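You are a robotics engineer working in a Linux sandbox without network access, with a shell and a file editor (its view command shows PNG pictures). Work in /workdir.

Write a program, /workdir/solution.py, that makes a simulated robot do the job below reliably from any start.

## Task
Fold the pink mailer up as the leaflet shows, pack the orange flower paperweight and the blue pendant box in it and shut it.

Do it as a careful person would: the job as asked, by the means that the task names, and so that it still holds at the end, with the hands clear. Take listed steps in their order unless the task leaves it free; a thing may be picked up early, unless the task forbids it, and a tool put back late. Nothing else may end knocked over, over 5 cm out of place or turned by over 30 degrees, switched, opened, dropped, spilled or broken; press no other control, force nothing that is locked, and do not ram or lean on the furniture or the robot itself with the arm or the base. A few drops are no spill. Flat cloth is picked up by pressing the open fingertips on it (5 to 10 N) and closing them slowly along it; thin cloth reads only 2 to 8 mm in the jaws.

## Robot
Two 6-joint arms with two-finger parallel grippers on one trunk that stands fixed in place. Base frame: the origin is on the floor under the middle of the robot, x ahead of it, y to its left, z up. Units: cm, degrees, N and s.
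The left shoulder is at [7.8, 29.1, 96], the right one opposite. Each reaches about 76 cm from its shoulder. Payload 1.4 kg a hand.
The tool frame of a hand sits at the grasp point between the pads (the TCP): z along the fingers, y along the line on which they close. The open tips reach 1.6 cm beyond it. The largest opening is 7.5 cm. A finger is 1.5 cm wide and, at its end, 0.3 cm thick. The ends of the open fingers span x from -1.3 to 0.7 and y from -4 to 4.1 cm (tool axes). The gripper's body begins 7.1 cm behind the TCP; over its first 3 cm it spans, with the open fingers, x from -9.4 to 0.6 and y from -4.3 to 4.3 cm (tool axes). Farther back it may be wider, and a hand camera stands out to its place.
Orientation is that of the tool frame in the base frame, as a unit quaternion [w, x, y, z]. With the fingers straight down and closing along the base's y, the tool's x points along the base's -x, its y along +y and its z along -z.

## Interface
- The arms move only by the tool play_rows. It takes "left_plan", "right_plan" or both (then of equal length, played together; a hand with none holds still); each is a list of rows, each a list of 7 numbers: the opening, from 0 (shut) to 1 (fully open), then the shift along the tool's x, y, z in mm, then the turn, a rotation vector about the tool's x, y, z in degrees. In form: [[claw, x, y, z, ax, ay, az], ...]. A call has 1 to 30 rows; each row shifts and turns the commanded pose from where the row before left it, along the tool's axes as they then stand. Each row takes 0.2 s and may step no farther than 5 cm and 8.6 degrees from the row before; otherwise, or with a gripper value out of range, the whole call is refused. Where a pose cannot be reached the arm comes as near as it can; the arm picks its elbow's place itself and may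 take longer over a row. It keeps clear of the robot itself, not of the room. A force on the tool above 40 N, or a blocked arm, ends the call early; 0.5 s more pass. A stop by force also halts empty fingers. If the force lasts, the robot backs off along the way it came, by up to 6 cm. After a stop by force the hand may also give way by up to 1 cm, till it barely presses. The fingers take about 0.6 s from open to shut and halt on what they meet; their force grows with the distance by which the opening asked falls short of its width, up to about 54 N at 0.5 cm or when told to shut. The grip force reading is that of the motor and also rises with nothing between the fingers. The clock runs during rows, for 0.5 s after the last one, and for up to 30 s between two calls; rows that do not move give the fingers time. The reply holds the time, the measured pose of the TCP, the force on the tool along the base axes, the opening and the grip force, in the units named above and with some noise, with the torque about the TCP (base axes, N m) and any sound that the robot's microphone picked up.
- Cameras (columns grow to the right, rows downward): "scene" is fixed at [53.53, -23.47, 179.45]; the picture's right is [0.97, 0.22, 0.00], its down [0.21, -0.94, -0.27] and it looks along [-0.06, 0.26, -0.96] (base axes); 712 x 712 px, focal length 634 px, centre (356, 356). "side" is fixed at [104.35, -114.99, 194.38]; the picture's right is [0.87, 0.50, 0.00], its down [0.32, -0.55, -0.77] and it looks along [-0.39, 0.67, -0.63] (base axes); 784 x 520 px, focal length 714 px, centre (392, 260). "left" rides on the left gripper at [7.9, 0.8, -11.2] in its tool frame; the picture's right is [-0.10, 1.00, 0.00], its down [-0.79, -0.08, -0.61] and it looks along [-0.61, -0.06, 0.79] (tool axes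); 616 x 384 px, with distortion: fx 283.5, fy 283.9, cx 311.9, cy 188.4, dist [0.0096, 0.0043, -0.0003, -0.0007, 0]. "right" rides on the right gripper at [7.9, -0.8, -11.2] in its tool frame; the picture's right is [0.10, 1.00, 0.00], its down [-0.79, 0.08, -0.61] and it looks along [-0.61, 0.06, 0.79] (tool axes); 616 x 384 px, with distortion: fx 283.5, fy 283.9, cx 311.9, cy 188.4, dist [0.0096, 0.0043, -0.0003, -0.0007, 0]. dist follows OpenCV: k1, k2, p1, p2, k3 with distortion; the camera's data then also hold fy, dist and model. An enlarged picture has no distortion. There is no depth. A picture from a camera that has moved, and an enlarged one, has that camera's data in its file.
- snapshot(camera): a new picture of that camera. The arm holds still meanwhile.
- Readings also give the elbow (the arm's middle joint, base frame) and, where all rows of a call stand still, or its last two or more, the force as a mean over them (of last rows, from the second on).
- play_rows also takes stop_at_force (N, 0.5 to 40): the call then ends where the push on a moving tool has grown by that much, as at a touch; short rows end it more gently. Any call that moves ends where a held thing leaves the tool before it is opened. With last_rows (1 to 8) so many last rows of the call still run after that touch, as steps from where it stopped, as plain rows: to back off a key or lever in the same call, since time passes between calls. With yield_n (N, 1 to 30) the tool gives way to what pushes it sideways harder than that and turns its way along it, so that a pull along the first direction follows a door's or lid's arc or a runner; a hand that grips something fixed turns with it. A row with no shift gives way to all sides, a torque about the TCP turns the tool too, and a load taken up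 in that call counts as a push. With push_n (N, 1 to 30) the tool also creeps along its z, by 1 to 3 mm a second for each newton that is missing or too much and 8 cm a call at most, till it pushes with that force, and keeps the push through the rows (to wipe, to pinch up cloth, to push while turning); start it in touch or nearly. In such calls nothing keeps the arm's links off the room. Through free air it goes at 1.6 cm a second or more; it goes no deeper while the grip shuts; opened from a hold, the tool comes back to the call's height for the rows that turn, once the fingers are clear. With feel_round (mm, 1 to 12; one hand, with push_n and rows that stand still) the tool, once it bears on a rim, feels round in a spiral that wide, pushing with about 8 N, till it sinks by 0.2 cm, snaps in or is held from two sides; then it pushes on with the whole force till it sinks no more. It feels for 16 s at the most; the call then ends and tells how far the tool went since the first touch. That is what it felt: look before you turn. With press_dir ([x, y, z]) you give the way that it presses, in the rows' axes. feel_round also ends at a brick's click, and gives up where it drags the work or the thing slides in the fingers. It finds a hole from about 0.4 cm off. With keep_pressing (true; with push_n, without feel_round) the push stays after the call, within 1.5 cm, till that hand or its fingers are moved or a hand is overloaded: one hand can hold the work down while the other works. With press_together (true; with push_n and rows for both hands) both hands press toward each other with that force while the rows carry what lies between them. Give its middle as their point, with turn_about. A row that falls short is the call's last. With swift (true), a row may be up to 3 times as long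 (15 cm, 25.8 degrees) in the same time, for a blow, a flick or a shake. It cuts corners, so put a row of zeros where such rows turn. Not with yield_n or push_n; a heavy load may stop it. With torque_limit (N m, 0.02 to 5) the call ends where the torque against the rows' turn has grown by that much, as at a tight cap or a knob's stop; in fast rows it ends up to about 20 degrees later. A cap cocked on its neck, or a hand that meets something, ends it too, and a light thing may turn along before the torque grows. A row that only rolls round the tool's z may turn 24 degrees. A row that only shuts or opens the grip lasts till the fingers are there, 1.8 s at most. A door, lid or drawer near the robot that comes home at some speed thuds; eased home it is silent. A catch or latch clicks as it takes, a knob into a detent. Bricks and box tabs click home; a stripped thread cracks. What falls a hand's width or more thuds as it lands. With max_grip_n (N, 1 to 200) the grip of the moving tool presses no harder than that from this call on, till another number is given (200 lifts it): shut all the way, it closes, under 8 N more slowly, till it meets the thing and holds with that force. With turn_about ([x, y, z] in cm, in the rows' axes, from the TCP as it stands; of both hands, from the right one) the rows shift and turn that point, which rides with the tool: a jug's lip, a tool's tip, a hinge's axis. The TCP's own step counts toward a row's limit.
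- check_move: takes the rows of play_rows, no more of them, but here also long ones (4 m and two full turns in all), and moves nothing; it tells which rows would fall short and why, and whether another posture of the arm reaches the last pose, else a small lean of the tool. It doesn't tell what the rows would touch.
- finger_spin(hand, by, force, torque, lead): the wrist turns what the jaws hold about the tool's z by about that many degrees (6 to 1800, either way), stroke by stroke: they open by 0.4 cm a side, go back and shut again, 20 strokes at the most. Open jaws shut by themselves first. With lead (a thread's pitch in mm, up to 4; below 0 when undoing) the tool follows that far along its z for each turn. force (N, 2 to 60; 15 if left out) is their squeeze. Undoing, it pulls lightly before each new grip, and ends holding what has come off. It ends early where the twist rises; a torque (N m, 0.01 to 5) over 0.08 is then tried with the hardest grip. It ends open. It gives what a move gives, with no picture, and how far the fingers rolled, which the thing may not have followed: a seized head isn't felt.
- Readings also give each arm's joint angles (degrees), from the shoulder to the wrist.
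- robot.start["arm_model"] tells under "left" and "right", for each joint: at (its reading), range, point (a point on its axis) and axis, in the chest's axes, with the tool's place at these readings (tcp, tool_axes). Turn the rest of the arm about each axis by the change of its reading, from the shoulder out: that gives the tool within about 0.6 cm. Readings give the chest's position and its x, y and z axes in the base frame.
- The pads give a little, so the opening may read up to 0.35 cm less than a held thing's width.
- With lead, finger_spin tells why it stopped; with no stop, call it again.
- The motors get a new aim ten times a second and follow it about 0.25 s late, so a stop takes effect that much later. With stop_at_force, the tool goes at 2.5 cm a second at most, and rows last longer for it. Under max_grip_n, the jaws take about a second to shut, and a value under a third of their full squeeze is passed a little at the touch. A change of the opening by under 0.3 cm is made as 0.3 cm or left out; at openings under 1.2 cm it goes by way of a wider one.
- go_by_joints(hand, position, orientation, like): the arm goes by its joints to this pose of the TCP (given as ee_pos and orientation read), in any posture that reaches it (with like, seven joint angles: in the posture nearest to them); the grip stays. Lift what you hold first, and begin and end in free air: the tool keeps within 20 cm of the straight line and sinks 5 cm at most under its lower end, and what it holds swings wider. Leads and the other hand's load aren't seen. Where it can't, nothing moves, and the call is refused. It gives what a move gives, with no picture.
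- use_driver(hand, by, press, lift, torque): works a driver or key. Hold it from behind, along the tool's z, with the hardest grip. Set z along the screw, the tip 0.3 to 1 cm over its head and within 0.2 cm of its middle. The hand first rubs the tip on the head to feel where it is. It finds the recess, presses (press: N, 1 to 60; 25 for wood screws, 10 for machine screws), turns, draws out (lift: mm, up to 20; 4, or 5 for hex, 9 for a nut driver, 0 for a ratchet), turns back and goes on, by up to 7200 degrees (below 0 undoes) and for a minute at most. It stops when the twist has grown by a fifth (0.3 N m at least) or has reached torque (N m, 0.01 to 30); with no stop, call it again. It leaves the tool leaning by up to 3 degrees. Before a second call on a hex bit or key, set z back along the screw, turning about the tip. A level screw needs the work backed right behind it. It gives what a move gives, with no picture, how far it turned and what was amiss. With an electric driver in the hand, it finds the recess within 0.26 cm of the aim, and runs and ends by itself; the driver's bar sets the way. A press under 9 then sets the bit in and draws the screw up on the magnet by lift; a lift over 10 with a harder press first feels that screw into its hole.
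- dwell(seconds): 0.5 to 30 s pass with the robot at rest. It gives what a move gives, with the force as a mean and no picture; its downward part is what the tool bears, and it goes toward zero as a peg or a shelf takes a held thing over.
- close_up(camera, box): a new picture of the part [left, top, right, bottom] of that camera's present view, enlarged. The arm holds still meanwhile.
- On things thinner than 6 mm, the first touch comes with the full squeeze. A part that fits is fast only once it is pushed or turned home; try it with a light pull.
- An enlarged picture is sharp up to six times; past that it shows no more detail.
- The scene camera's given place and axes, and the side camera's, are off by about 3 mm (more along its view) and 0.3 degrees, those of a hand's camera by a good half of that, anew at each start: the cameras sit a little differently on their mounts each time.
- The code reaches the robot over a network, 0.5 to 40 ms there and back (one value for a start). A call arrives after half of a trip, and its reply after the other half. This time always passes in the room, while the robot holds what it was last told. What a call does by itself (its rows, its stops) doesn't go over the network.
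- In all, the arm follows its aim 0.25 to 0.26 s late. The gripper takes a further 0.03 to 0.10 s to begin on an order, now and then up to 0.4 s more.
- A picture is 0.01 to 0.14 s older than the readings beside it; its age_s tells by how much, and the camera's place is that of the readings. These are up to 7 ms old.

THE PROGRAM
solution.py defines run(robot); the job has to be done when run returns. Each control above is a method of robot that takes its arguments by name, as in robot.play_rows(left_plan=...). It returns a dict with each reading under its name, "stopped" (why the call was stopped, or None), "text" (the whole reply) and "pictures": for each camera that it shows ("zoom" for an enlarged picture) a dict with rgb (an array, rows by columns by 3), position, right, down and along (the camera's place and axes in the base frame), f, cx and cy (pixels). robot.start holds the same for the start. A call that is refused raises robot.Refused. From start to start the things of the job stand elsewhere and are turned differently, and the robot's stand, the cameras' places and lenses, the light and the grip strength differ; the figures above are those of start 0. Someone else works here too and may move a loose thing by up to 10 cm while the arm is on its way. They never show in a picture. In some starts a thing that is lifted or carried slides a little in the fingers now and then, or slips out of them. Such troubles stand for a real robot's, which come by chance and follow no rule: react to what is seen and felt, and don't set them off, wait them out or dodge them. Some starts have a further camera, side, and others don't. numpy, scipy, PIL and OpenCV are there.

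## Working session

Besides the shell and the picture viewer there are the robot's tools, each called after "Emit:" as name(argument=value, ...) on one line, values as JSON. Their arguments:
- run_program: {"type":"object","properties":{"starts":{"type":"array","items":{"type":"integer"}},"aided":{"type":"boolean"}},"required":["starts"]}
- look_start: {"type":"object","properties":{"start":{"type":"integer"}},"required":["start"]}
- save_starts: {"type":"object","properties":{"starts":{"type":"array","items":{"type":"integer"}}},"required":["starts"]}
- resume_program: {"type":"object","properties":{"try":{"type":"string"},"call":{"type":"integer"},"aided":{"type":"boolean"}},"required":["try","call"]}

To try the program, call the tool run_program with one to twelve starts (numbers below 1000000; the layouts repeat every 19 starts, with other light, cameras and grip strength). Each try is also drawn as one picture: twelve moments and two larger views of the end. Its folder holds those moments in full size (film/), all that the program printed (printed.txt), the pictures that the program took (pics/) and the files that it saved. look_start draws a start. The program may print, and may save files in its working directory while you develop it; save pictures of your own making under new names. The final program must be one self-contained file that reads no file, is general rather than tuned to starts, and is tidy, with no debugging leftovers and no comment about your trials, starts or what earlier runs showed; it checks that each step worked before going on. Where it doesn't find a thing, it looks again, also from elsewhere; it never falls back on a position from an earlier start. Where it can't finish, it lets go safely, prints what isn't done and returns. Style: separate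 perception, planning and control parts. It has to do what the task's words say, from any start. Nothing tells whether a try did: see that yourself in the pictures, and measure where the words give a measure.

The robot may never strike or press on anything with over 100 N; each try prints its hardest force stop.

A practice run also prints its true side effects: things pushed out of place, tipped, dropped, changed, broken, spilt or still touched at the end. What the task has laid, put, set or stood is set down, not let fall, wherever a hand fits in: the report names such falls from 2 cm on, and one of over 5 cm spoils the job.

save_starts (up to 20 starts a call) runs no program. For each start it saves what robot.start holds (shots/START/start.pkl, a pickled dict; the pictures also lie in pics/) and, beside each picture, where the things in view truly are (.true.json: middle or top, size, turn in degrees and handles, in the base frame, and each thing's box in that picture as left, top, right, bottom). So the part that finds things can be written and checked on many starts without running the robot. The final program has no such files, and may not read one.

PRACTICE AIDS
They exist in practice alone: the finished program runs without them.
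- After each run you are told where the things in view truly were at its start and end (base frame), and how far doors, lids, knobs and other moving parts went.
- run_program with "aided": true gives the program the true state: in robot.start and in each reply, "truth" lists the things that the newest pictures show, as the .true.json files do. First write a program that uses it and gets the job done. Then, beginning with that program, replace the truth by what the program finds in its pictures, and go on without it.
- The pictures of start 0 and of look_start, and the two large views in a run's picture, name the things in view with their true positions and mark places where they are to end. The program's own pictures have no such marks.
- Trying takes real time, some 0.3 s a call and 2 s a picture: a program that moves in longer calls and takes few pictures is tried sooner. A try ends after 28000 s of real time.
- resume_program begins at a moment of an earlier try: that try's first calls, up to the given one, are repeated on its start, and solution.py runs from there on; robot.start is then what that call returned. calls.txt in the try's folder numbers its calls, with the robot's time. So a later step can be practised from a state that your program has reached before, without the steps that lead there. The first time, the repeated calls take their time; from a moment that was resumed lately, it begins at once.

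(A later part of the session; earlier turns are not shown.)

```bash
cd /workdir && wc -l src/* && ls runs | tail -20
```

```text
   203 src/a_geom.py
   120 src/b_eyes.py
    96 src/b_model.py
   281 src/b_sight.py
   110 src/b_things.py
   253 src/c_plan.py
   211 src/d_ctrl.py
    15 src/dev1.py
    44 src/dev2.py
    55 src/dev3.py
    95 src/dev4.py
    30 src/e1.py
    23 src/e10.py
     9 src/e11.py
    20 src/e12.py
     9 src/e13.py
    27 src/e14.py
    20 src/e15.py
    10 src/e16.py
    14 src/e17.py
    10 src/e18.py
     8 src/e19.py
    25 src/e2.py
    11 src/e20.py
    11 src/e21.py
     7 src/e22.py
     9 src/e23.py
     7 src/e24.py
     5 src/e25.py
     6 src/e26.py
     4 src/e27.py
     9 src/e28.py
     4 src/e29.py
    18 src/e3.py
    22 src/e30.py
    10 src/e31.py
    28 src/e32.py
    32 src/e33.py
    39 src/e34.py
    46 src/e35.py
    44 src/e36.py
    25 src/e4.py
     7 src/e40.py
     6 src/e41.py
    10 src/e42.py
     4 src/e43.py
     4 src/e44.py
    24 src/e5.py
    16 src/e6.py
     8 src/e7.py
    26 src/e8.py
     6 src/e9.py
   197 src/e_move.py
   130 src/e_order.py
   471 src/e_steps.py
   108 src/extra1.py
   362 src/f_skills.py
   287 src/g_job.py
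    26 src/kin0.py
    46 src/lib0.py
   117 src/lib1.py
   385 src/old_e_steps_paddle.txt
   505 src/x_lab.py
  4770 total
101_start74
102_start76
102_start77
102_start78
102_start79
102_start80
102_start81
102_start82
102_start83
102_start84
102_start85
102_start86
102_start87
103_start60
103_start76
103_start77
103_start79
103_start81
103_start83
103_start84
```

```bash
cd /workdir && cat src/g_job.py
```

```text
# ============================================================================ the job

SWINGS = (-25, 30)  # outward and inward


class Job:
    """Looks, chooses the next step, has it done, and looks again."""

    def __init__(self, robot):
        self.hands = Hands(robot)
        self.eyes, self.scene = self.hands.eyes, None
        self.board, self.items, self.packed = None, {}, False

    @property
    def mailer(self):
        return self.scene.mailer

    def stages(self):
        return [
            ("find the things", self.get_ready),
            ("free the blank", self.free_blank),
            ("fold up the front wall", lambda: self.work_through(front_wall_step)),
            ("fold up the back wall", lambda: self.work_through(back_wall_step)),
            ("fold in the ears", lambda: self.work_through(ear_step)),
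            ("roll in the sides", lambda: self.work_through(lambda folds, tries: side_step(folds, tries, self.hands.locked))),
            ("pack the paperweight and the pendant box", self.pack),
            ("fold in the lid's wings", lambda: self.work_through(wing_step)),
            ("tuck the lid in", lambda: self.work_through(lid_step)),
        ]

    # ---------------------------------------------------------------- looking

    def level(self, point):
        """The height of what would carry an item at a place."""
        on_board = self.board and self.board.block().distance(np.r_[point[:2], TABLE]) < 0.3
        return TABLE + (BOARD_HEIGHT if on_board else CARD if self.in_tray(point) else 0)

    def in_tray(self, point):
        return (np.abs((point - self.mailer.origin) @ self.mailer.axes)[:2] < [WALL_U, HALF_DEPTH]).all()

    def spot(self, view, name):
        rim = np.array([self.mailer.at(u, v, 5.3) for u, v in product((-7.7, 7.7), (-4.9, 4.9))])
        return find_item(view, name, self.level, rim)

    def note_item(self, item):
        if item and (not self.scene.table or self.scene.table.distance(item.foot) < 0):
            self.items[item.name] = item
            self.scene.things[item.name] = item.block()
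            return item
        return None

    def note_loose_things(self, view):
        """Takes in whatever a view from above shows of the leaflet, the board and the items."""
        if leaflet := find_leaflet(view, self.mailer):
            self.scene.things["leaflet"] = leaflet
        self.board = find_board(view, self.board)
        if self.board:
            self.scene.things["board"] = self.board.block()
        for name in SEATS:
            self.note_item(self.spot(view, name))

    def note_furniture(self, view):
        if leaflet := find_leaflet(view, self.mailer) or self.scene.things.get("leaflet"):
            corner, axes = find_table(view, leaflet, self.mailer.origin)
            self.scene.things.update(leaflet=leaflet, wall=Block((-TABLE_WIDTH - 30, -10, 0), (-TABLE_WIDTH, 80, 120), corner, axes))
            self.scene.table = Block((-TABLE_WIDTH, 0, -99), (0, 60, 99), corner, axes)

    def swing_arms(self, angle):
        """Swings the resting arms about their shoulders, those that have room for it."""
        posture = REST + [angle, 0, 0, 0, 0, 0]
        for hand in SIDE:
            room = self.scene.clearance(arm_balls(hand, posture, FULL_GAP), other=self.hands.arms[OTHER[hand]].balls())
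            if angle == 0 or room > 2 and (self.scene.table or angle > 0):
                with suppress(Stuck):
                    self.hands.travel(self.scene, hand, Pose(*forward(hand, posture), FULL_GAP))

    def views_from_above(self):
        """Views of the whole table, with the arms at rest and then swung either way."""
        for angle in (0, *SWINGS):
            self.swing_arms(angle)
            yield self.eyes.view("scene")

    def views_from_aside(self):
        """Views from the resting hands, tilted up to see the back of the table, and set right by the mailer in them."""
        for hand, tilt in product(("right", "left"), (-22, -8)):
            self.hands.rest(self.scene)
            tip, R = forward(hand, REST)
            with suppress(Stuck):
                self.hands.travel(self.scene, hand, Pose(tip, R @ turn(Y, tilt), FULL_GAP))
            yield aimed(self.eyes.view(hand), self.mailer, 3, (5, 4, 3, 2, 1))

    def views_of(self, points):
        """Ever more views of some places, and then of the whole table."""
        for point in points:
            yield self.eyes.view("scene", point, 16)
            for hand in SIDE:
                plan = plan_viewpoint(self.scene, hand, point, 30)
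                if plan.cost < FAIR:
                    with suppress(Stuck):
                        self.hands.travel(self.scene, hand, plan.poses[0])
                    view = self.eyes.view(hand)
                    self.hands.rest(self.scene)
                    yield view
        yield from self.views_from_above()

    def locate(self, name, near=None):
        """Looks for an item, near a place, on the board and in the mailer, till it is seen."""
        points = [near, self.board and self.board.foot, self.mailer.origin]
        for view in self.views_of(point for point in points if point is not None):
            if self.note_item(self.spot(view, name)):
                self.hands.rest(self.scene)
                return self.items[name]
        self.hands.rest(self.scene)
        raise Stuck(f"the {name} isn't to be seen")

    def survey(self):
        """Finds everything from above, or else from aside."""
        for view in self.views_from_above():
            self.scene.mailer = fit_place(view, search_mailer(view, self.mailer, range(-180, 180, 4)))
            self.note_furniture(view)
            self.note_loose_things(view)
            if self.scene.table and self.board and len(self.items) == len(SEATS) and agreement(view, self.mailer, 0.5)[0] > 0.4:
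                return
        if not self.scene.table:
            leaflet = next(filter(None, (find_leaflet(aside, self.mailer) for aside in self.views_from_aside())), None)
            if not leaflet:
                raise Stuck("the table and the leaflet aren't to be seen")
            self.scene.things["leaflet"] = leaflet
            self.note_furniture(view)

    def calibrate(self):
        """Looks at the flat blank with each hand's camera in several postures, and learns where the hands truly are."""
        for _ in range(3):
            self.hands.rest(self.scene)
            self.scene.mailer = self.find_mailer(self.eyes.view_of(self.mailer))[0]
            shots = [("scene", self.eyes.as_given("scene", self.mailer.at(0, 6), 27))]
            for hand in SIDE:
                for pose in plan_tour(self.scene, hand):
                    with suppress(Stuck):
                        self.hands.travel(self.scene, hand, pose)
                        self.hands.wait(0.5)
                        shots.append((hand, self.eyes.as_given(hand)))
                self.hands.rest(self.scene)
            if self.eyes.in_place(self.mailer) and np.median(self.eyes.calibrate(self.mailer, shots)) > 0.6:
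                self.scene.misreadings = {hand: arm.misreading for hand, arm in self.hands.arms.items()}
                return
        raise Stuck("the hands' cameras don't agree on where the mailer lies")

    def get_ready(self):
        self.scene = Scene(Mailer((40, 0), -90), {})
        self.survey()
        self.calibrate()
        for name in SEATS.keys() - self.items.keys():
            with suppress(Stuck):
                self.locate(name)
        self.look()

    def find_mailer(self, view):
        """The mailer's place as a view from above shows it, and that view; a new one if it has been moved out of it."""
        mailer = fit_place(view, self.mailer)
        if agreement(view, mailer)[0] > 0.6:
            return mailer, view
        whole = self.eyes.view("scene")
        found = fit_place(whole, search_mailer(whole, self.mailer, range(-100, 101, 4)))
        again = self.eyes.view_of(found)
        return max((mailer, view), (fit_place(again, found), again), key=lambda pair: agreement(pair[1], pair[0])[0])

    def look(self, doubtful=()):
        """Takes the arms out of the way and sees how the mailer lies and is folded, and where the items are."""
        self.hands.rest(self.scene)
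        mailer, above = self.find_mailer(self.eyes.view_of(self.mailer))
        others = [self.eyes.view_of(mailer, hand) for hand in SIDE]
        for angle in SWINGS:
            if any(all(is_covered(view, mailer, panel) for view in (above, *others[2:])) for panel in doubtful):
                self.swing_arms(angle)
                others.append(self.eyes.view_of(mailer))
        self.hands.rest(self.scene)
        self.scene.mailer = fit_mailer(above, others, mailer, doubtful)
        if not self.packed:
            self.note_loose_things(self.eyes.view("scene"))

    # ---------------------------------------------------------------- folding

    def free_blank(self):
        """Slides the blank from under the leaflet's stand, if that rests on it."""
        for _ in range(4):
            if self.scene.things["leaflet"].distance(rim_points(self.mailer, slice(None))[0] + 0.5 * Z).min() > 0.3:
                return
            self.attempt(Step("pull the blank from under the leaflet", plan_pull_out, "pull_out", {}, None))

    def move_mailer(self, goal):
        """Takes the mailer toward a place, leg by leg, as long as that gets it nearer."""
        setbacks = 0
        while (left := stride(self.mailer.place, goal)) > 2 and setbacks < 3:
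            plan = plan_move(self.scene, goal)
            if plan.cost > RISKY:
                return
            (self.hands.drag if plan.hold_poses else self.hands.shift)(self.scene, plan)
            self.scene.mailer = self.mailer.put(plan.end)
            self.look()
            setbacks += stride(self.mailer.place, goal) > left - 1

    def make_room(self, planner, favourite, elsewhere=False):
        """A plan for a step, for which the mailer is first moved if it has to be, or if the step keeps failing where it is."""
        plan = planner(self.scene)
        for again in (False, True):
            if favourite is not None and (plan.cost > (FAIR if again else EASY) or elsewhere and not again):
                self.move_mailer(find_place(self.scene, planner, favourite, elsewhere and not again))
                plan = planner(self.scene)
        if plan.cost > RISKY:
            raise Stuck("the arms can't get at it")
        return plan

    def attempt(self, step, elsewhere=False):
        try:
            plan = self.make_room(step.planner, step.place, elsewhere)
            getattr(self.hands, step.skill)(self.scene, plan)
            self.scene.mailer = self.mailer.folded(step.folds)
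        except Stuck as trouble:
            print(f"Trying to {step.name}: {trouble}")
            self.hands.release(self.scene)
        self.look(step.folds)

    def work_through(self, next_step):
        """Takes steps, each chosen by the folds as they are seen, till none is left."""
        tries = Counter()
        while step := next_step(self.mailer.folds, tries):
            if tries[step.name] == 6:
                raise Stuck(f"failed to {step.name}")
            self.hands.failures = tries[step.name]
            self.attempt(step, tries[step.name] in (2, 4))
            tries[step.name] += 1

    # ---------------------------------------------------------------- packing

    def is_packed(self, item):
        return all(self.in_tray(corner) for corner in item.corners())

    def next_carry(self, loose):
        """The plan that brings an item into the tray, or first to a place from which that is easier."""
        def planner(scene):
            plan = cheapest(plan_packing(scene, item) for item in loose)
            return plan if plan.cost < EASY else cheapest([plan, plan_parking(scene, plan.item)])

        return self.make_room(planner, TRAY_PLACE)

    def pack(self):
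        """Carries the items into the tray till both are seen lying in it."""
        places = {name: self.items[name].foot if name in self.items else None for name in SEATS}
        self.hands.failures = 0
        for _ in range(12):
            items = [self.locate(name, place) for name, place in places.items()]
            places = {item.name: item.foot for item in items}
            loose = [item for item in items if not self.is_packed(item)]
            if not loose:
                self.packed = True
                for name in SEATS:
                    del self.scene.things[name]
                return
            try:
                plan = self.next_carry(loose)
                self.hands.carry(self.scene, plan, self.spot)
                places[plan.item.name] = plan.foot
                del self.scene.things[plan.item.name]
                self.hands.failures = 0
            except Stuck as trouble:
                print(f"Trying to pack: {trouble}")
                self.hands.failures += 1
                self.hands.release(self.scene)
            self.look()
        raise Stuck("failed to pack " + " and ".join(item.name for item in loose))


def run(robot):
    job = Job(robot)
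    stages = job.stages()
    for done, (_, stage) in enumerate(stages):
        try:
            stage()
        except Stuck as trouble:
            job.hands.release(job.scene)
            job.hands.rest(job.scene)
            print(f"Stopped: {trouble}. Not done: " + "; ".join(name for name, _ in stages[done:]) + ".")
            return
    print("The mailer is folded, packed and shut.")
```

```bash
cd /workdir && cat src/b_sight.py src/b_model.py
```

```text
# ============================================================================ perception: pictures


class View:
    """A picture without distortion or colour cast, and the camera that took it."""

    def __init__(self, picture):
        self.eye = np.array(picture["position"], float)
        self.axes = np.array([picture["right"], picture["down"], picture["along"]], float).T
        self.f, self.centre, rgb = picture["f"], np.array([picture["cx"], picture["cy"]], float), picture["rgb"]
        if "dist" in picture:
            matrix = lambda fy: np.array([[self.f, 0, picture["cx"]], [0, fy, picture["cy"]], [0, 0, 1]])
            rgb = cv2.undistort(rgb, matrix(picture["fy"]), np.array(picture["dist"]), None, matrix(self.f))
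        rgb = cv2.GaussianBlur(rgb.astype(np.float32), (0, 0), 0.7) + 1
        some = rgb[::4, ::4].reshape(-1, 3)
        greys = some[(some.min(1) > 0.8 * some.max(1)) & (some.max(1) > 0.6 * np.percentile(some.max(1), 90))]
        rgb /= np.median(greys, 0) if len(greys) > 100 else np.percentile(some, 90)
        self.red, self.green, self.blue = np.moveaxis(rgb, -1, 0)
        self.bright, self.size = rgb.max(-1), np.array(rgb.shape[1::-1])
        self.vivid = 1 - rgb.min(-1) / self.bright
        warm, cool = 1 - self.green / self.red, (self.blue - self.green) / self.red
        self.pink = np.clip((warm + 1.2 * np.minimum(cool, 0) - 3 * np.maximum(cool - 0.17, 0) - 0.04) / 0.16, 0, 1)
        dark = opened((self.bright < 0.42) & (self.pink < 0.5) & (self.vivid < 0.25) | (self.bright < 0.12), 7)
        self.hidden = cv2.dilate(dark.astype(np.uint8), np.ones((5, 5))).astype(np.float32)

    def moved(self, pivot, shift, twist):
        """The same picture, with the camera turned about a point and shifted."""
        view = copy.copy(self)
        view.eye, view.axes = pivot + shift + twist @ (self.eye - pivot), twist @ self.axes
        return view

    def hide(self, centres, radii):
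        """Marks what balls cover."""
        for pixel, depth, radius in zip(self.project(centres), self.depth(centres), radii):
            if depth > 10:
                cv2.circle(self.hidden, np.int32(pixel), int(radius * self.f / depth), 1, -1)

    def depth(self, points):
        return (points - self.eye) @ self.axes[:, 2]

    def project(self, points):
        local = (points - self.eye) @ self.axes
        return self.centre + self.f * local[..., :2] / np.maximum(local[..., 2:], 0.1)

    def on_level(self, pixels, height):
        """The points at a height that are seen at these pixels."""
        flat = (np.asarray(pixels, float) - self.centre) / self.f
        rays = np.concatenate([flat, np.ones_like(flat[..., :1])], -1) @ self.axes.T
        return self.eye + rays * (height - self.eye[2]) / np.minimum(rays[..., 2:], -0.05)

    def read(self, layer, pixels, outside=0.0):
        """A layer's values at a table of pixels."""
        return cv2.remap(np.float32(layer), np.float32(pixels), None, cv2.INTER_LINEAR, borderValue=outside)


def opened(mask, width):
    disc = cv2.getStructuringElement(cv2.MORPH_ELLIPSE, (width, width))
    return cv2.morphologyEx(mask.astype(np.uint8), cv2.MORPH_OPEN, disc) > 0


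def patches(mask, least=30):
    """The pixels of each connected patch of a mask, the largest first."""
    _, labels, stats, _ = cv2.connectedComponentsWithStats(mask.astype(np.uint8))
    return [np.argwhere(labels == k)[:, ::-1] for k in 1 + np.argsort(-stats[1:, 4])[:20] if stats[k, 4] >= least]


# ============================================================================ perception: the mailer


def rim_samples():
    """Points along the rims of both faces of all panels: their panels, places on the blank, and directions.

    The slits between the ears and the side flaps are left out, because they look pink themselves.
    """
    samples, by_a_slit = [], lambda point: 5.2 < abs(point[1]) < 5.6 and 8.4 < abs(point[0]) < 13.3
    for k, (_, _, _, outline) in enumerate(PANELS.values()):
        for a, b in zip(outline, np.roll(outline, -1, 0)):
            count = max(1, round(np.linalg.norm(b - a) / 0.6))
            samples += [(k, a + (n + 0.5) / count * (b - a) + face * CARD / 2 * Z, unit(b - a)) for n in range(count) for face in (1, -1)]
    return [np.array(column) for column in zip(*(sample for sample in samples if not by_a_slit(sample[1])))]


def slab(name):
    """The planes that bound a panel, and which of them look pink: the faces and creases do, the cut edges don't."""
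    hull = ConvexHull(PANELS[name][3][:, :2])
    outside = hull.points[hull.simplices].mean(1) + 0.1 * hull.equations[:, :2]
    creases = np.any([(outside @ sides[:, :2].T + sides[:, 2]).max(1) < 0 for sides in PANEL_SIDES.values()], 0)
    return np.r_[np.insert(hull.equations, 2, 0, 1), [[0, 0, 1, -CARD / 2], [0, 0, -1, -CARD / 2]]], np.r_[creases, True, True]


RIM_PANELS, RIM_POINTS, RIM_WAYS = rim_samples()
SLABS = {name: slab(name) for name in PANELS}


def rim_points(mailer, which):
    origins, axes = (np.array(part)[RIM_PANELS[which]] for part in zip(*mailer.frames().values()))
    return origins + apply(axes, RIM_POINTS[which]), apply(axes, RIM_WAYS[which])


def cast_rays(mailer, eye, targets):
    """How far each ray from an eye through a target gets, and whether it ends on pink."""
    rays = unit(targets - eye)
    reach, pink = np.full(len(rays), np.inf), np.zeros(len(rays), bool)
    for name, (origin, axes) in mailer.frames().items():
        planes, coloured = SLABS[name]
        rate = rays @ axes @ planes[:, :3].T + 1e-12
        crossing = -((eye - origin) @ axes @ planes[:, :3].T + planes[:, 3]) / rate
        entries = np.where(rate < 0, crossing, 0)
        entry = entries.max(1)
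        hit = (entry < np.where(rate > 0, crossing, np.inf).min(1)) & (entry < reach)
        reach[hit], pink[hit] = entry[hit], coloured[entries[hit].argmax(1)]
    return reach, pink


class Edges:
    """The borders of pink that a view should show of the mailer, each matched with one within reach in the picture."""

    def __init__(self, mailer, view, reach, panels=PANELS):
        which = np.flatnonzero(np.isin(RIM_PANELS, [list(PANELS).index(name) for name in panels]))
        points, ways = rim_points(mailer, which)
        across, margin = unit(np.cross(ways, points - view.eye)), max(reach / 3, 0.07)
        (near, pink), (far, other) = (cast_rays(mailer, view.eye, points + s * margin * across) for s in (1, -1))
        shown = (pink != other) & (np.minimum(near, far) > np.linalg.norm(points - view.eye, axis=1) - 0.5 - 3 * margin)
        steps = np.linspace(-1, 1, 25) * (reach + 2 * margin)
        lines = view.project(points[:, None] + steps[:, None] * (np.where(pink, -1, 1)[:, None] * across)[:, None])
        shown &= (view.depth(points) > 4) & (view.read(view.hidden, lines, 1).max(1) < 0.5)
        profile, span = view.read(view.pink, lines)[shown], max(1, round(12 * margin / (reach + 2 * margin)))
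        fall = profile[:, :-2 * span] - profile[:, 2 * span:]
        middles = steps[span:-span]
        peak = (fall - 0.2 * (middles / reach) ** 2).argmax(1)
        self.strength = fall[np.arange(len(fall)), peak]
        weights = np.maximum(fall - 0.4 * self.strength[:, None], 1e-6) * (np.abs(middles - middles[peak, None]) < 1.5 * margin)
        self.offsets = weights @ middles / weights.sum(1)
        pixels_per_cm = (lines[shown, 13] - lines[shown, 11]) / (steps[13] - steps[11])
        self.found = lines[shown, 12] + self.offsets[:, None] * pixels_per_cm
        normals = unit(view.project(points + 0.05 * ways) - view.project(points))[shown, ::-1] * [1, -1]
        self.gauge = normals * view.depth(points[shown])[:, None] / view.f
        self.which, self.reach = which[shown], reach
        self.cells = np.round(lines[shown, 12] * view.depth(mailer.origin) / view.f / 0.7) @ [1, 1000]

    def misses(self, mailer, view):
        """How far the matched borders lie from those of a mailer, in cm."""
        return ((view.project(rim_points(mailer, self.which)[0]) - self.found) * self.gauge).sum(1)

    @property
    def matches(self):
        return np.clip(self.strength / 0.5, 0, 1) * np.exp(-((self.offsets / self.reach) ** 2))

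    @property
    def support(self):
        """The borders that the picture bears out, less those that it doesn't; those that coincide in it count once."""
        _, cell, counts = np.unique(self.cells, return_inverse=True, return_counts=True)
        return ((self.matches - 0.4) / counts[cell]).sum()


def adjust(model, spreads, reaches, start=None):
    """The values for which a model, which gives pairs of mailer and view, fits the pictures; spreads say how far from zero they are likely."""
    x, spreads = np.zeros(len(spreads)) if start is None else start.copy(), np.array(spreads, float)
    for reach in reaches:
        edges = [Edges(mailer, view, reach) for mailer, view in model(x)]
        misses = lambda x: np.concatenate([e.misses(*pair) for e, pair in zip(edges, model(x))])
        miss, trust = misses(x), np.concatenate([np.clip(e.strength / 0.4 - 0.5, 0, 1) for e in edges])
        slopes = np.array([(misses(x + 0.01 * step) - miss) / 0.01 for step in np.diag(spreads)]).T
        scale, change = max(reach / 4, 0.06), np.zeros(len(x))
        for wide in (3, 2, 1, 1, 1):
            weights = trust / ((wide * scale) ** 2 + (miss + slopes @ change) ** 2) / 4
            change = -np.linalg.solve(slopes.T * weights @ slopes + np.eye(len(x)), slopes.T * weights @ miss + x / spreads)
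        x += change * spreads
    return x


def search_mailer(view, mailer, turns):
    """The place, anywhere in a view, at which the mailer's shape covers the pink best."""
    cell, count = 0.4, 170
    pink = view.pink - 0.4 * (1 - view.pink) * (1 - view.hidden)
    reach = np.linspace(-1, 1, 2 * count + 1) * count * cell
    seen = view.read(pink, view.project(mailer.origin + reach[:, None, None] * Y + reach[:, None] * X))
    options = []
    for angle in turns:
        turned, shape = Mailer(mailer.origin, mailer.yaw + angle, mailer.folds), np.zeros((count + 1, count + 1), np.float32)
        for name, (origin, axes) in turned.frames().items():
            shadow = view.on_level(view.project(origin + PANELS[name][3] @ axes.T), TABLE) - mailer.origin
            cv2.fillPoly(shape, [np.int32(8 * (shadow[:, :2] / cell + count / 2))], 1, shift=3)
        shape -= 0.5 * (cv2.dilate(shape, np.ones((5, 5))) - shape)
        _, score, _, corner = cv2.minMaxLoc(cv2.matchTemplate(seen, shape, cv2.TM_CCORR))
        options.append((score, angle, corner))
    _, angle, corner = max(options)
    return Mailer(mailer.origin[:2] + (np.array(corner) - count / 2) * cell, mailer.yaw + angle, mailer.folds)


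def carried_by(panel):
    """A panel and all that hang on it."""
    return [panel] + [name for child, (parent, *_) in PANELS.items() if parent == panel for name in carried_by(child)]


def nudged(mailer, x):
    """A mailer with its place, its turn and, as far as they are given, its folds changed."""
    changes = np.r_[0, x[3:], np.zeros(len(PANELS))]
    return Mailer(mailer.origin[:2] + x[:2], mailer.yaw + x[2], {name: fold + change for (name, fold), change in zip(mailer.folds.items(), changes)})


def panned(view, twist):
    return view.moved(view.eye, 0, rot_exp(twist))


def aimed(view, mailer, spread, reaches):
    """A view with its camera so turned that it shows the mailer in its place."""
    return panned(view, adjust(lambda x: [(mailer, panned(view, x))], [spread] * 3, reaches))


def fit_place(view, mailer):
    return nudged(mailer, adjust(lambda x: [(nudged(mailer, x), view)], [1, 1, 3], (1.2, 0.7, 0.45, 0.3)))


def cover(view, mailer):
    """By how many square cm the pink outweighs the rest within the mailer's outline; on its base, anything may lie."""
    shape = np.zeros(view.pink.shape, np.uint8)
    for name, (origin, axes) in mailer.frames().items():
        corners = origin + PANELS[name][3] @ axes.T
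        cv2.fillPoly(shape, [np.int32(8 * view.project(corners))], 2 if name == "base" else 1, shift=3)
    votes = np.where(shape == 2, 1, 2 * view.pink - 1)[(shape > 0) & (view.hidden < 0.5)]
    return votes.sum() * (view.depth(mailer.origin) / view.f) ** 2


def fold_options(mailer, panel):
    """The folds that a panel may have, each with those that may go with it."""
    lowest = 0 if PANELS[panel][0] == "base" else -52 if "ear" in panel or panel == "lid" else -12
    for angle in np.arange(lowest, 121, 2 if panel in ("back wall", "lid") else 4):
        yield {panel: angle}
        if panel == "lid" and 60 < angle < 88:
            yield {panel: angle, "tuck flap": np.interp(angle, [60, 68, 91], [107, 102, 88])}
        if "outer wall" in panel and angle < 70:
            yield from (dict(zip(carried_by(panel), (angle, *folds))) for folds in ((0, 25), (55, 36)))


def search_fold(views, mailer, panel):
    """The mailer with a panel so folded that it, and what hangs on it, matches the views best."""

    def likeness(state):
        support = sum(Edges(state, view, 0.25, PANELS if panel == "lid" else carried_by(panel)).support + 0.6 * cover(view, state) for view in views)
        return support - sum(abs(state.folds[name] - mailer.folds[name]) for name in PANELS) / 30

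    return max((mailer.folded(folds) for folds in fold_options(mailer, panel)), key=likeness)


def is_covered(view, mailer, panel):
    points = rim_points(mailer, RIM_PANELS == list(PANELS).index(panel))[0]
    return view.read(view.hidden, view.project(points[None]), 1).mean() > 0.5


def ill_fitting(views, mailer):
    """The panels whose borders aren't where the views should show them."""
    edges = [Edges(mailer, view, 0.3) for view in views]
    matches, panels = np.concatenate([e.matches for e in edges]), np.concatenate([RIM_PANELS[e.which] for e in edges])
    return [name for k, name in enumerate(PANELS) if k and (panels == k).sum() > 8 and matches[panels == k].mean() < 0.3]


def fit_mailer(above, others, mailer, doubtful=()):
    """The mailer as views show it, from a guess that may be far out at the folds of the doubtful panels."""
    mailer = fit_place(above, mailer)
    others = [aimed(view, mailer, 0.5, (0.8, 0.5, 0.3)) for view in others]
    for panel in doubtful:
        mailer = search_fold((above, *others), mailer, panel)
    spreads = [0.5, 0.5, 2] + [6 if name in doubtful else 2.5 for name in PANELS][1:]

    def model(x):
        state, twists = nudged(mailer, x[:len(spreads)]), x[len(spreads):].reshape(-1, 3)
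        return [(state, above)] + [(state, panned(view, twist)) for view, twist in zip(others, twists)]

    fitted = model(adjust(model, spreads + [0.3] * 3 * len(others), (0.6, 0.45, 0.3, 0.2, 0.2)))
    mailer, views = fitted[0][0], [view for _, view in fitted]
    more = [panel for panel in ill_fitting(views, mailer) if panel not in doubtful]
    return fit_mailer(above, views[1:], mailer, [panel for panel in PANELS if panel in (*doubtful, *more)]) if more else mailer


def agreement(view, mailer, reach=0.3):
    """The share of the mailer's borders that a view shows in their places, and their number."""
    matches = Edges(mailer, view, reach).matches
    return matches.sum() / (len(matches) + 5), len(matches)


# ============================================================================ the mailer

TABLE = 74.0
CARD = 0.3  # thickness
HALF_DEPTH, EAR_U, WALL_U, TOP_U, INNER_U, WING_U = 5.15, 8.49, 8.83, 14.12, 14.81, 7.7
LID_V, TUCK_V = 10.46, 20.42


def blank_panels():
    """name: (parent, point on the crease, way out from it, outline); u to the right, v to the lid."""

    def both(half):
        return half + [(-u, v) for u, v in half[::-1]]

    ear = [(8.5, 5.5), (12.83, 5.5), (13.22, 5.92), (13.22, 8.67), (10.8, 10.07), (8.5, 10.25)]
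    front = both([(0.3, -9.35), (0.78, -9.64), (1.07, -10.37), (8.5, -10.37), (8.5, -5.15)])
    tuck = both([(7.24, 20.42), (7.24, 22.86), (7.07, 23.7), (6.6, 24.42), (5.88, 24.89), (5.04, 25.06)])
    panels = {
        "base": (None, (0, 0), (0, 0), both([(8.83, -5.15), (8.83, 5.15)])),
        "front wall": ("base", (0, -HALF_DEPTH), (0, -1), front),
        "back wall": ("base", (0, HALF_DEPTH), (0, 1), both([(8.5, 5.15), (8.5, 10.46)])),
        "lid": ("back wall", (0, LID_V), (0, 1), both([(7.74, 10.46), (7.74, 20.42)])),
        "tuck flap": ("lid", (0, TUCK_V), (0, 1), tuck),
    }
    for side, s in (("right", 1), ("left", -1)):
        for name, parent, crease, outline in (
            ("front ear", "front wall", EAR_U, [(u, -v) for u, v in ear[::-1]]),
            ("back ear", "back wall", EAR_U, ear),
            ("outer wall", "base", WALL_U, [(8.83, -5.15), (9.4, -5.28), (14.12, -5.28), (14.12, 5.28), (9.4, 5.28), (8.83, 5.15)]),
            ("wall top", side + " outer wall", TOP_U, [(14.12, -4.9), (14.81, -4.87), (14.81, 4.87), (14.12, 4.9)]),
            ("inner wall", side + " wall top", INNER_U, [(14.81, -4.87), (19.88, -4.56), (19.88, 4.56), (14.81, 4.87)]),
            ("lid wing", "lid", WING_U, [(7.74, 10.7), (8.5, 10.85), (9.15, 11.2), (9.85, 11.8), (10.6, 12.6), (12.08, 14.96), (12.08, 18.2), (7.74, 19.75)]),
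        ):
            panels[f"{side} {name}"] = (parent, (s * crease, 0), (s, 0), [(s * u, v) for u, v in outline[::s]])
    flat = lambda points: np.pad(np.array(points, float), [(0, 0)] * (np.ndim(points) - 1) + [(0, 1)])
    return {name: (parent, flat(at), flat(way), flat(outline)) for name, (parent, at, way, outline) in panels.items()}


PANELS = blank_panels()
PANEL_SIDES = {name: ConvexHull(panel[3][:, :2]).equations for name, panel in PANELS.items()}


class Mailer:
    """Where the mailer lies and how far each crease is folded."""

    def __init__(self, xy, yaw, folds=()):
        self.origin, self.yaw = np.array([xy[0], xy[1], TABLE]), yaw
        self.axes = turn(Z, yaw)
        self.folds = {name: 0.0 for name in PANELS}
        self.folds.update(folds)

    def folded(self, changes):
        return Mailer(self.origin, self.yaw, {**self.folds, **changes})

    @property
    def place(self):
        return np.r_[self.origin[:2], self.yaw]

    def put(self, place):
        return Mailer(place[:2], place[2], self.folds)

    def at(self, u, v, height=0.0):
        return self.origin + self.axes @ [u, v, height]

    def way(self, u, v, up=0.0):
        return self.axes @ [u, v, up]

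    def frames(self):
        """For each panel the (origin, axes) that take a point of the flat blank to its place."""
        frames = {"base": (self.origin + CARD / 2 * Z, self.axes)}
        for name, (parent, crease, way, _) in PANELS.items():
            if parent:
                origin, axes = frames[parent]
                fold = turn(np.cross(way, Z), self.folds[name])
                frames[name] = (origin + axes @ (crease - fold @ crease), axes @ fold)
        return frames

    def on(self, panel, u, v, inward=0.0):
        """The place of a panel's point, which is given as on the flat blank."""
        origin, axes = self.frames()[panel]
        return origin + axes @ [u, v, inward]

    def facing(self, panel):
        """The way that a panel's inner face looks."""
        return self.frames()[panel][1][:, 2]

    def distances(self, points):
        """For each panel, how far points are from it."""
        distances = {}
        for name, (origin, axes) in self.frames().items():
            local = (points - origin) @ axes
            beside = (local[..., :2] @ PANEL_SIDES[name][:, :2].T + PANEL_SIDES[name][:, 2]).max(-1)
            distances[name] = np.hypot(np.maximum(beside, 0), local[..., 2]) - CARD / 2
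        return distances
```

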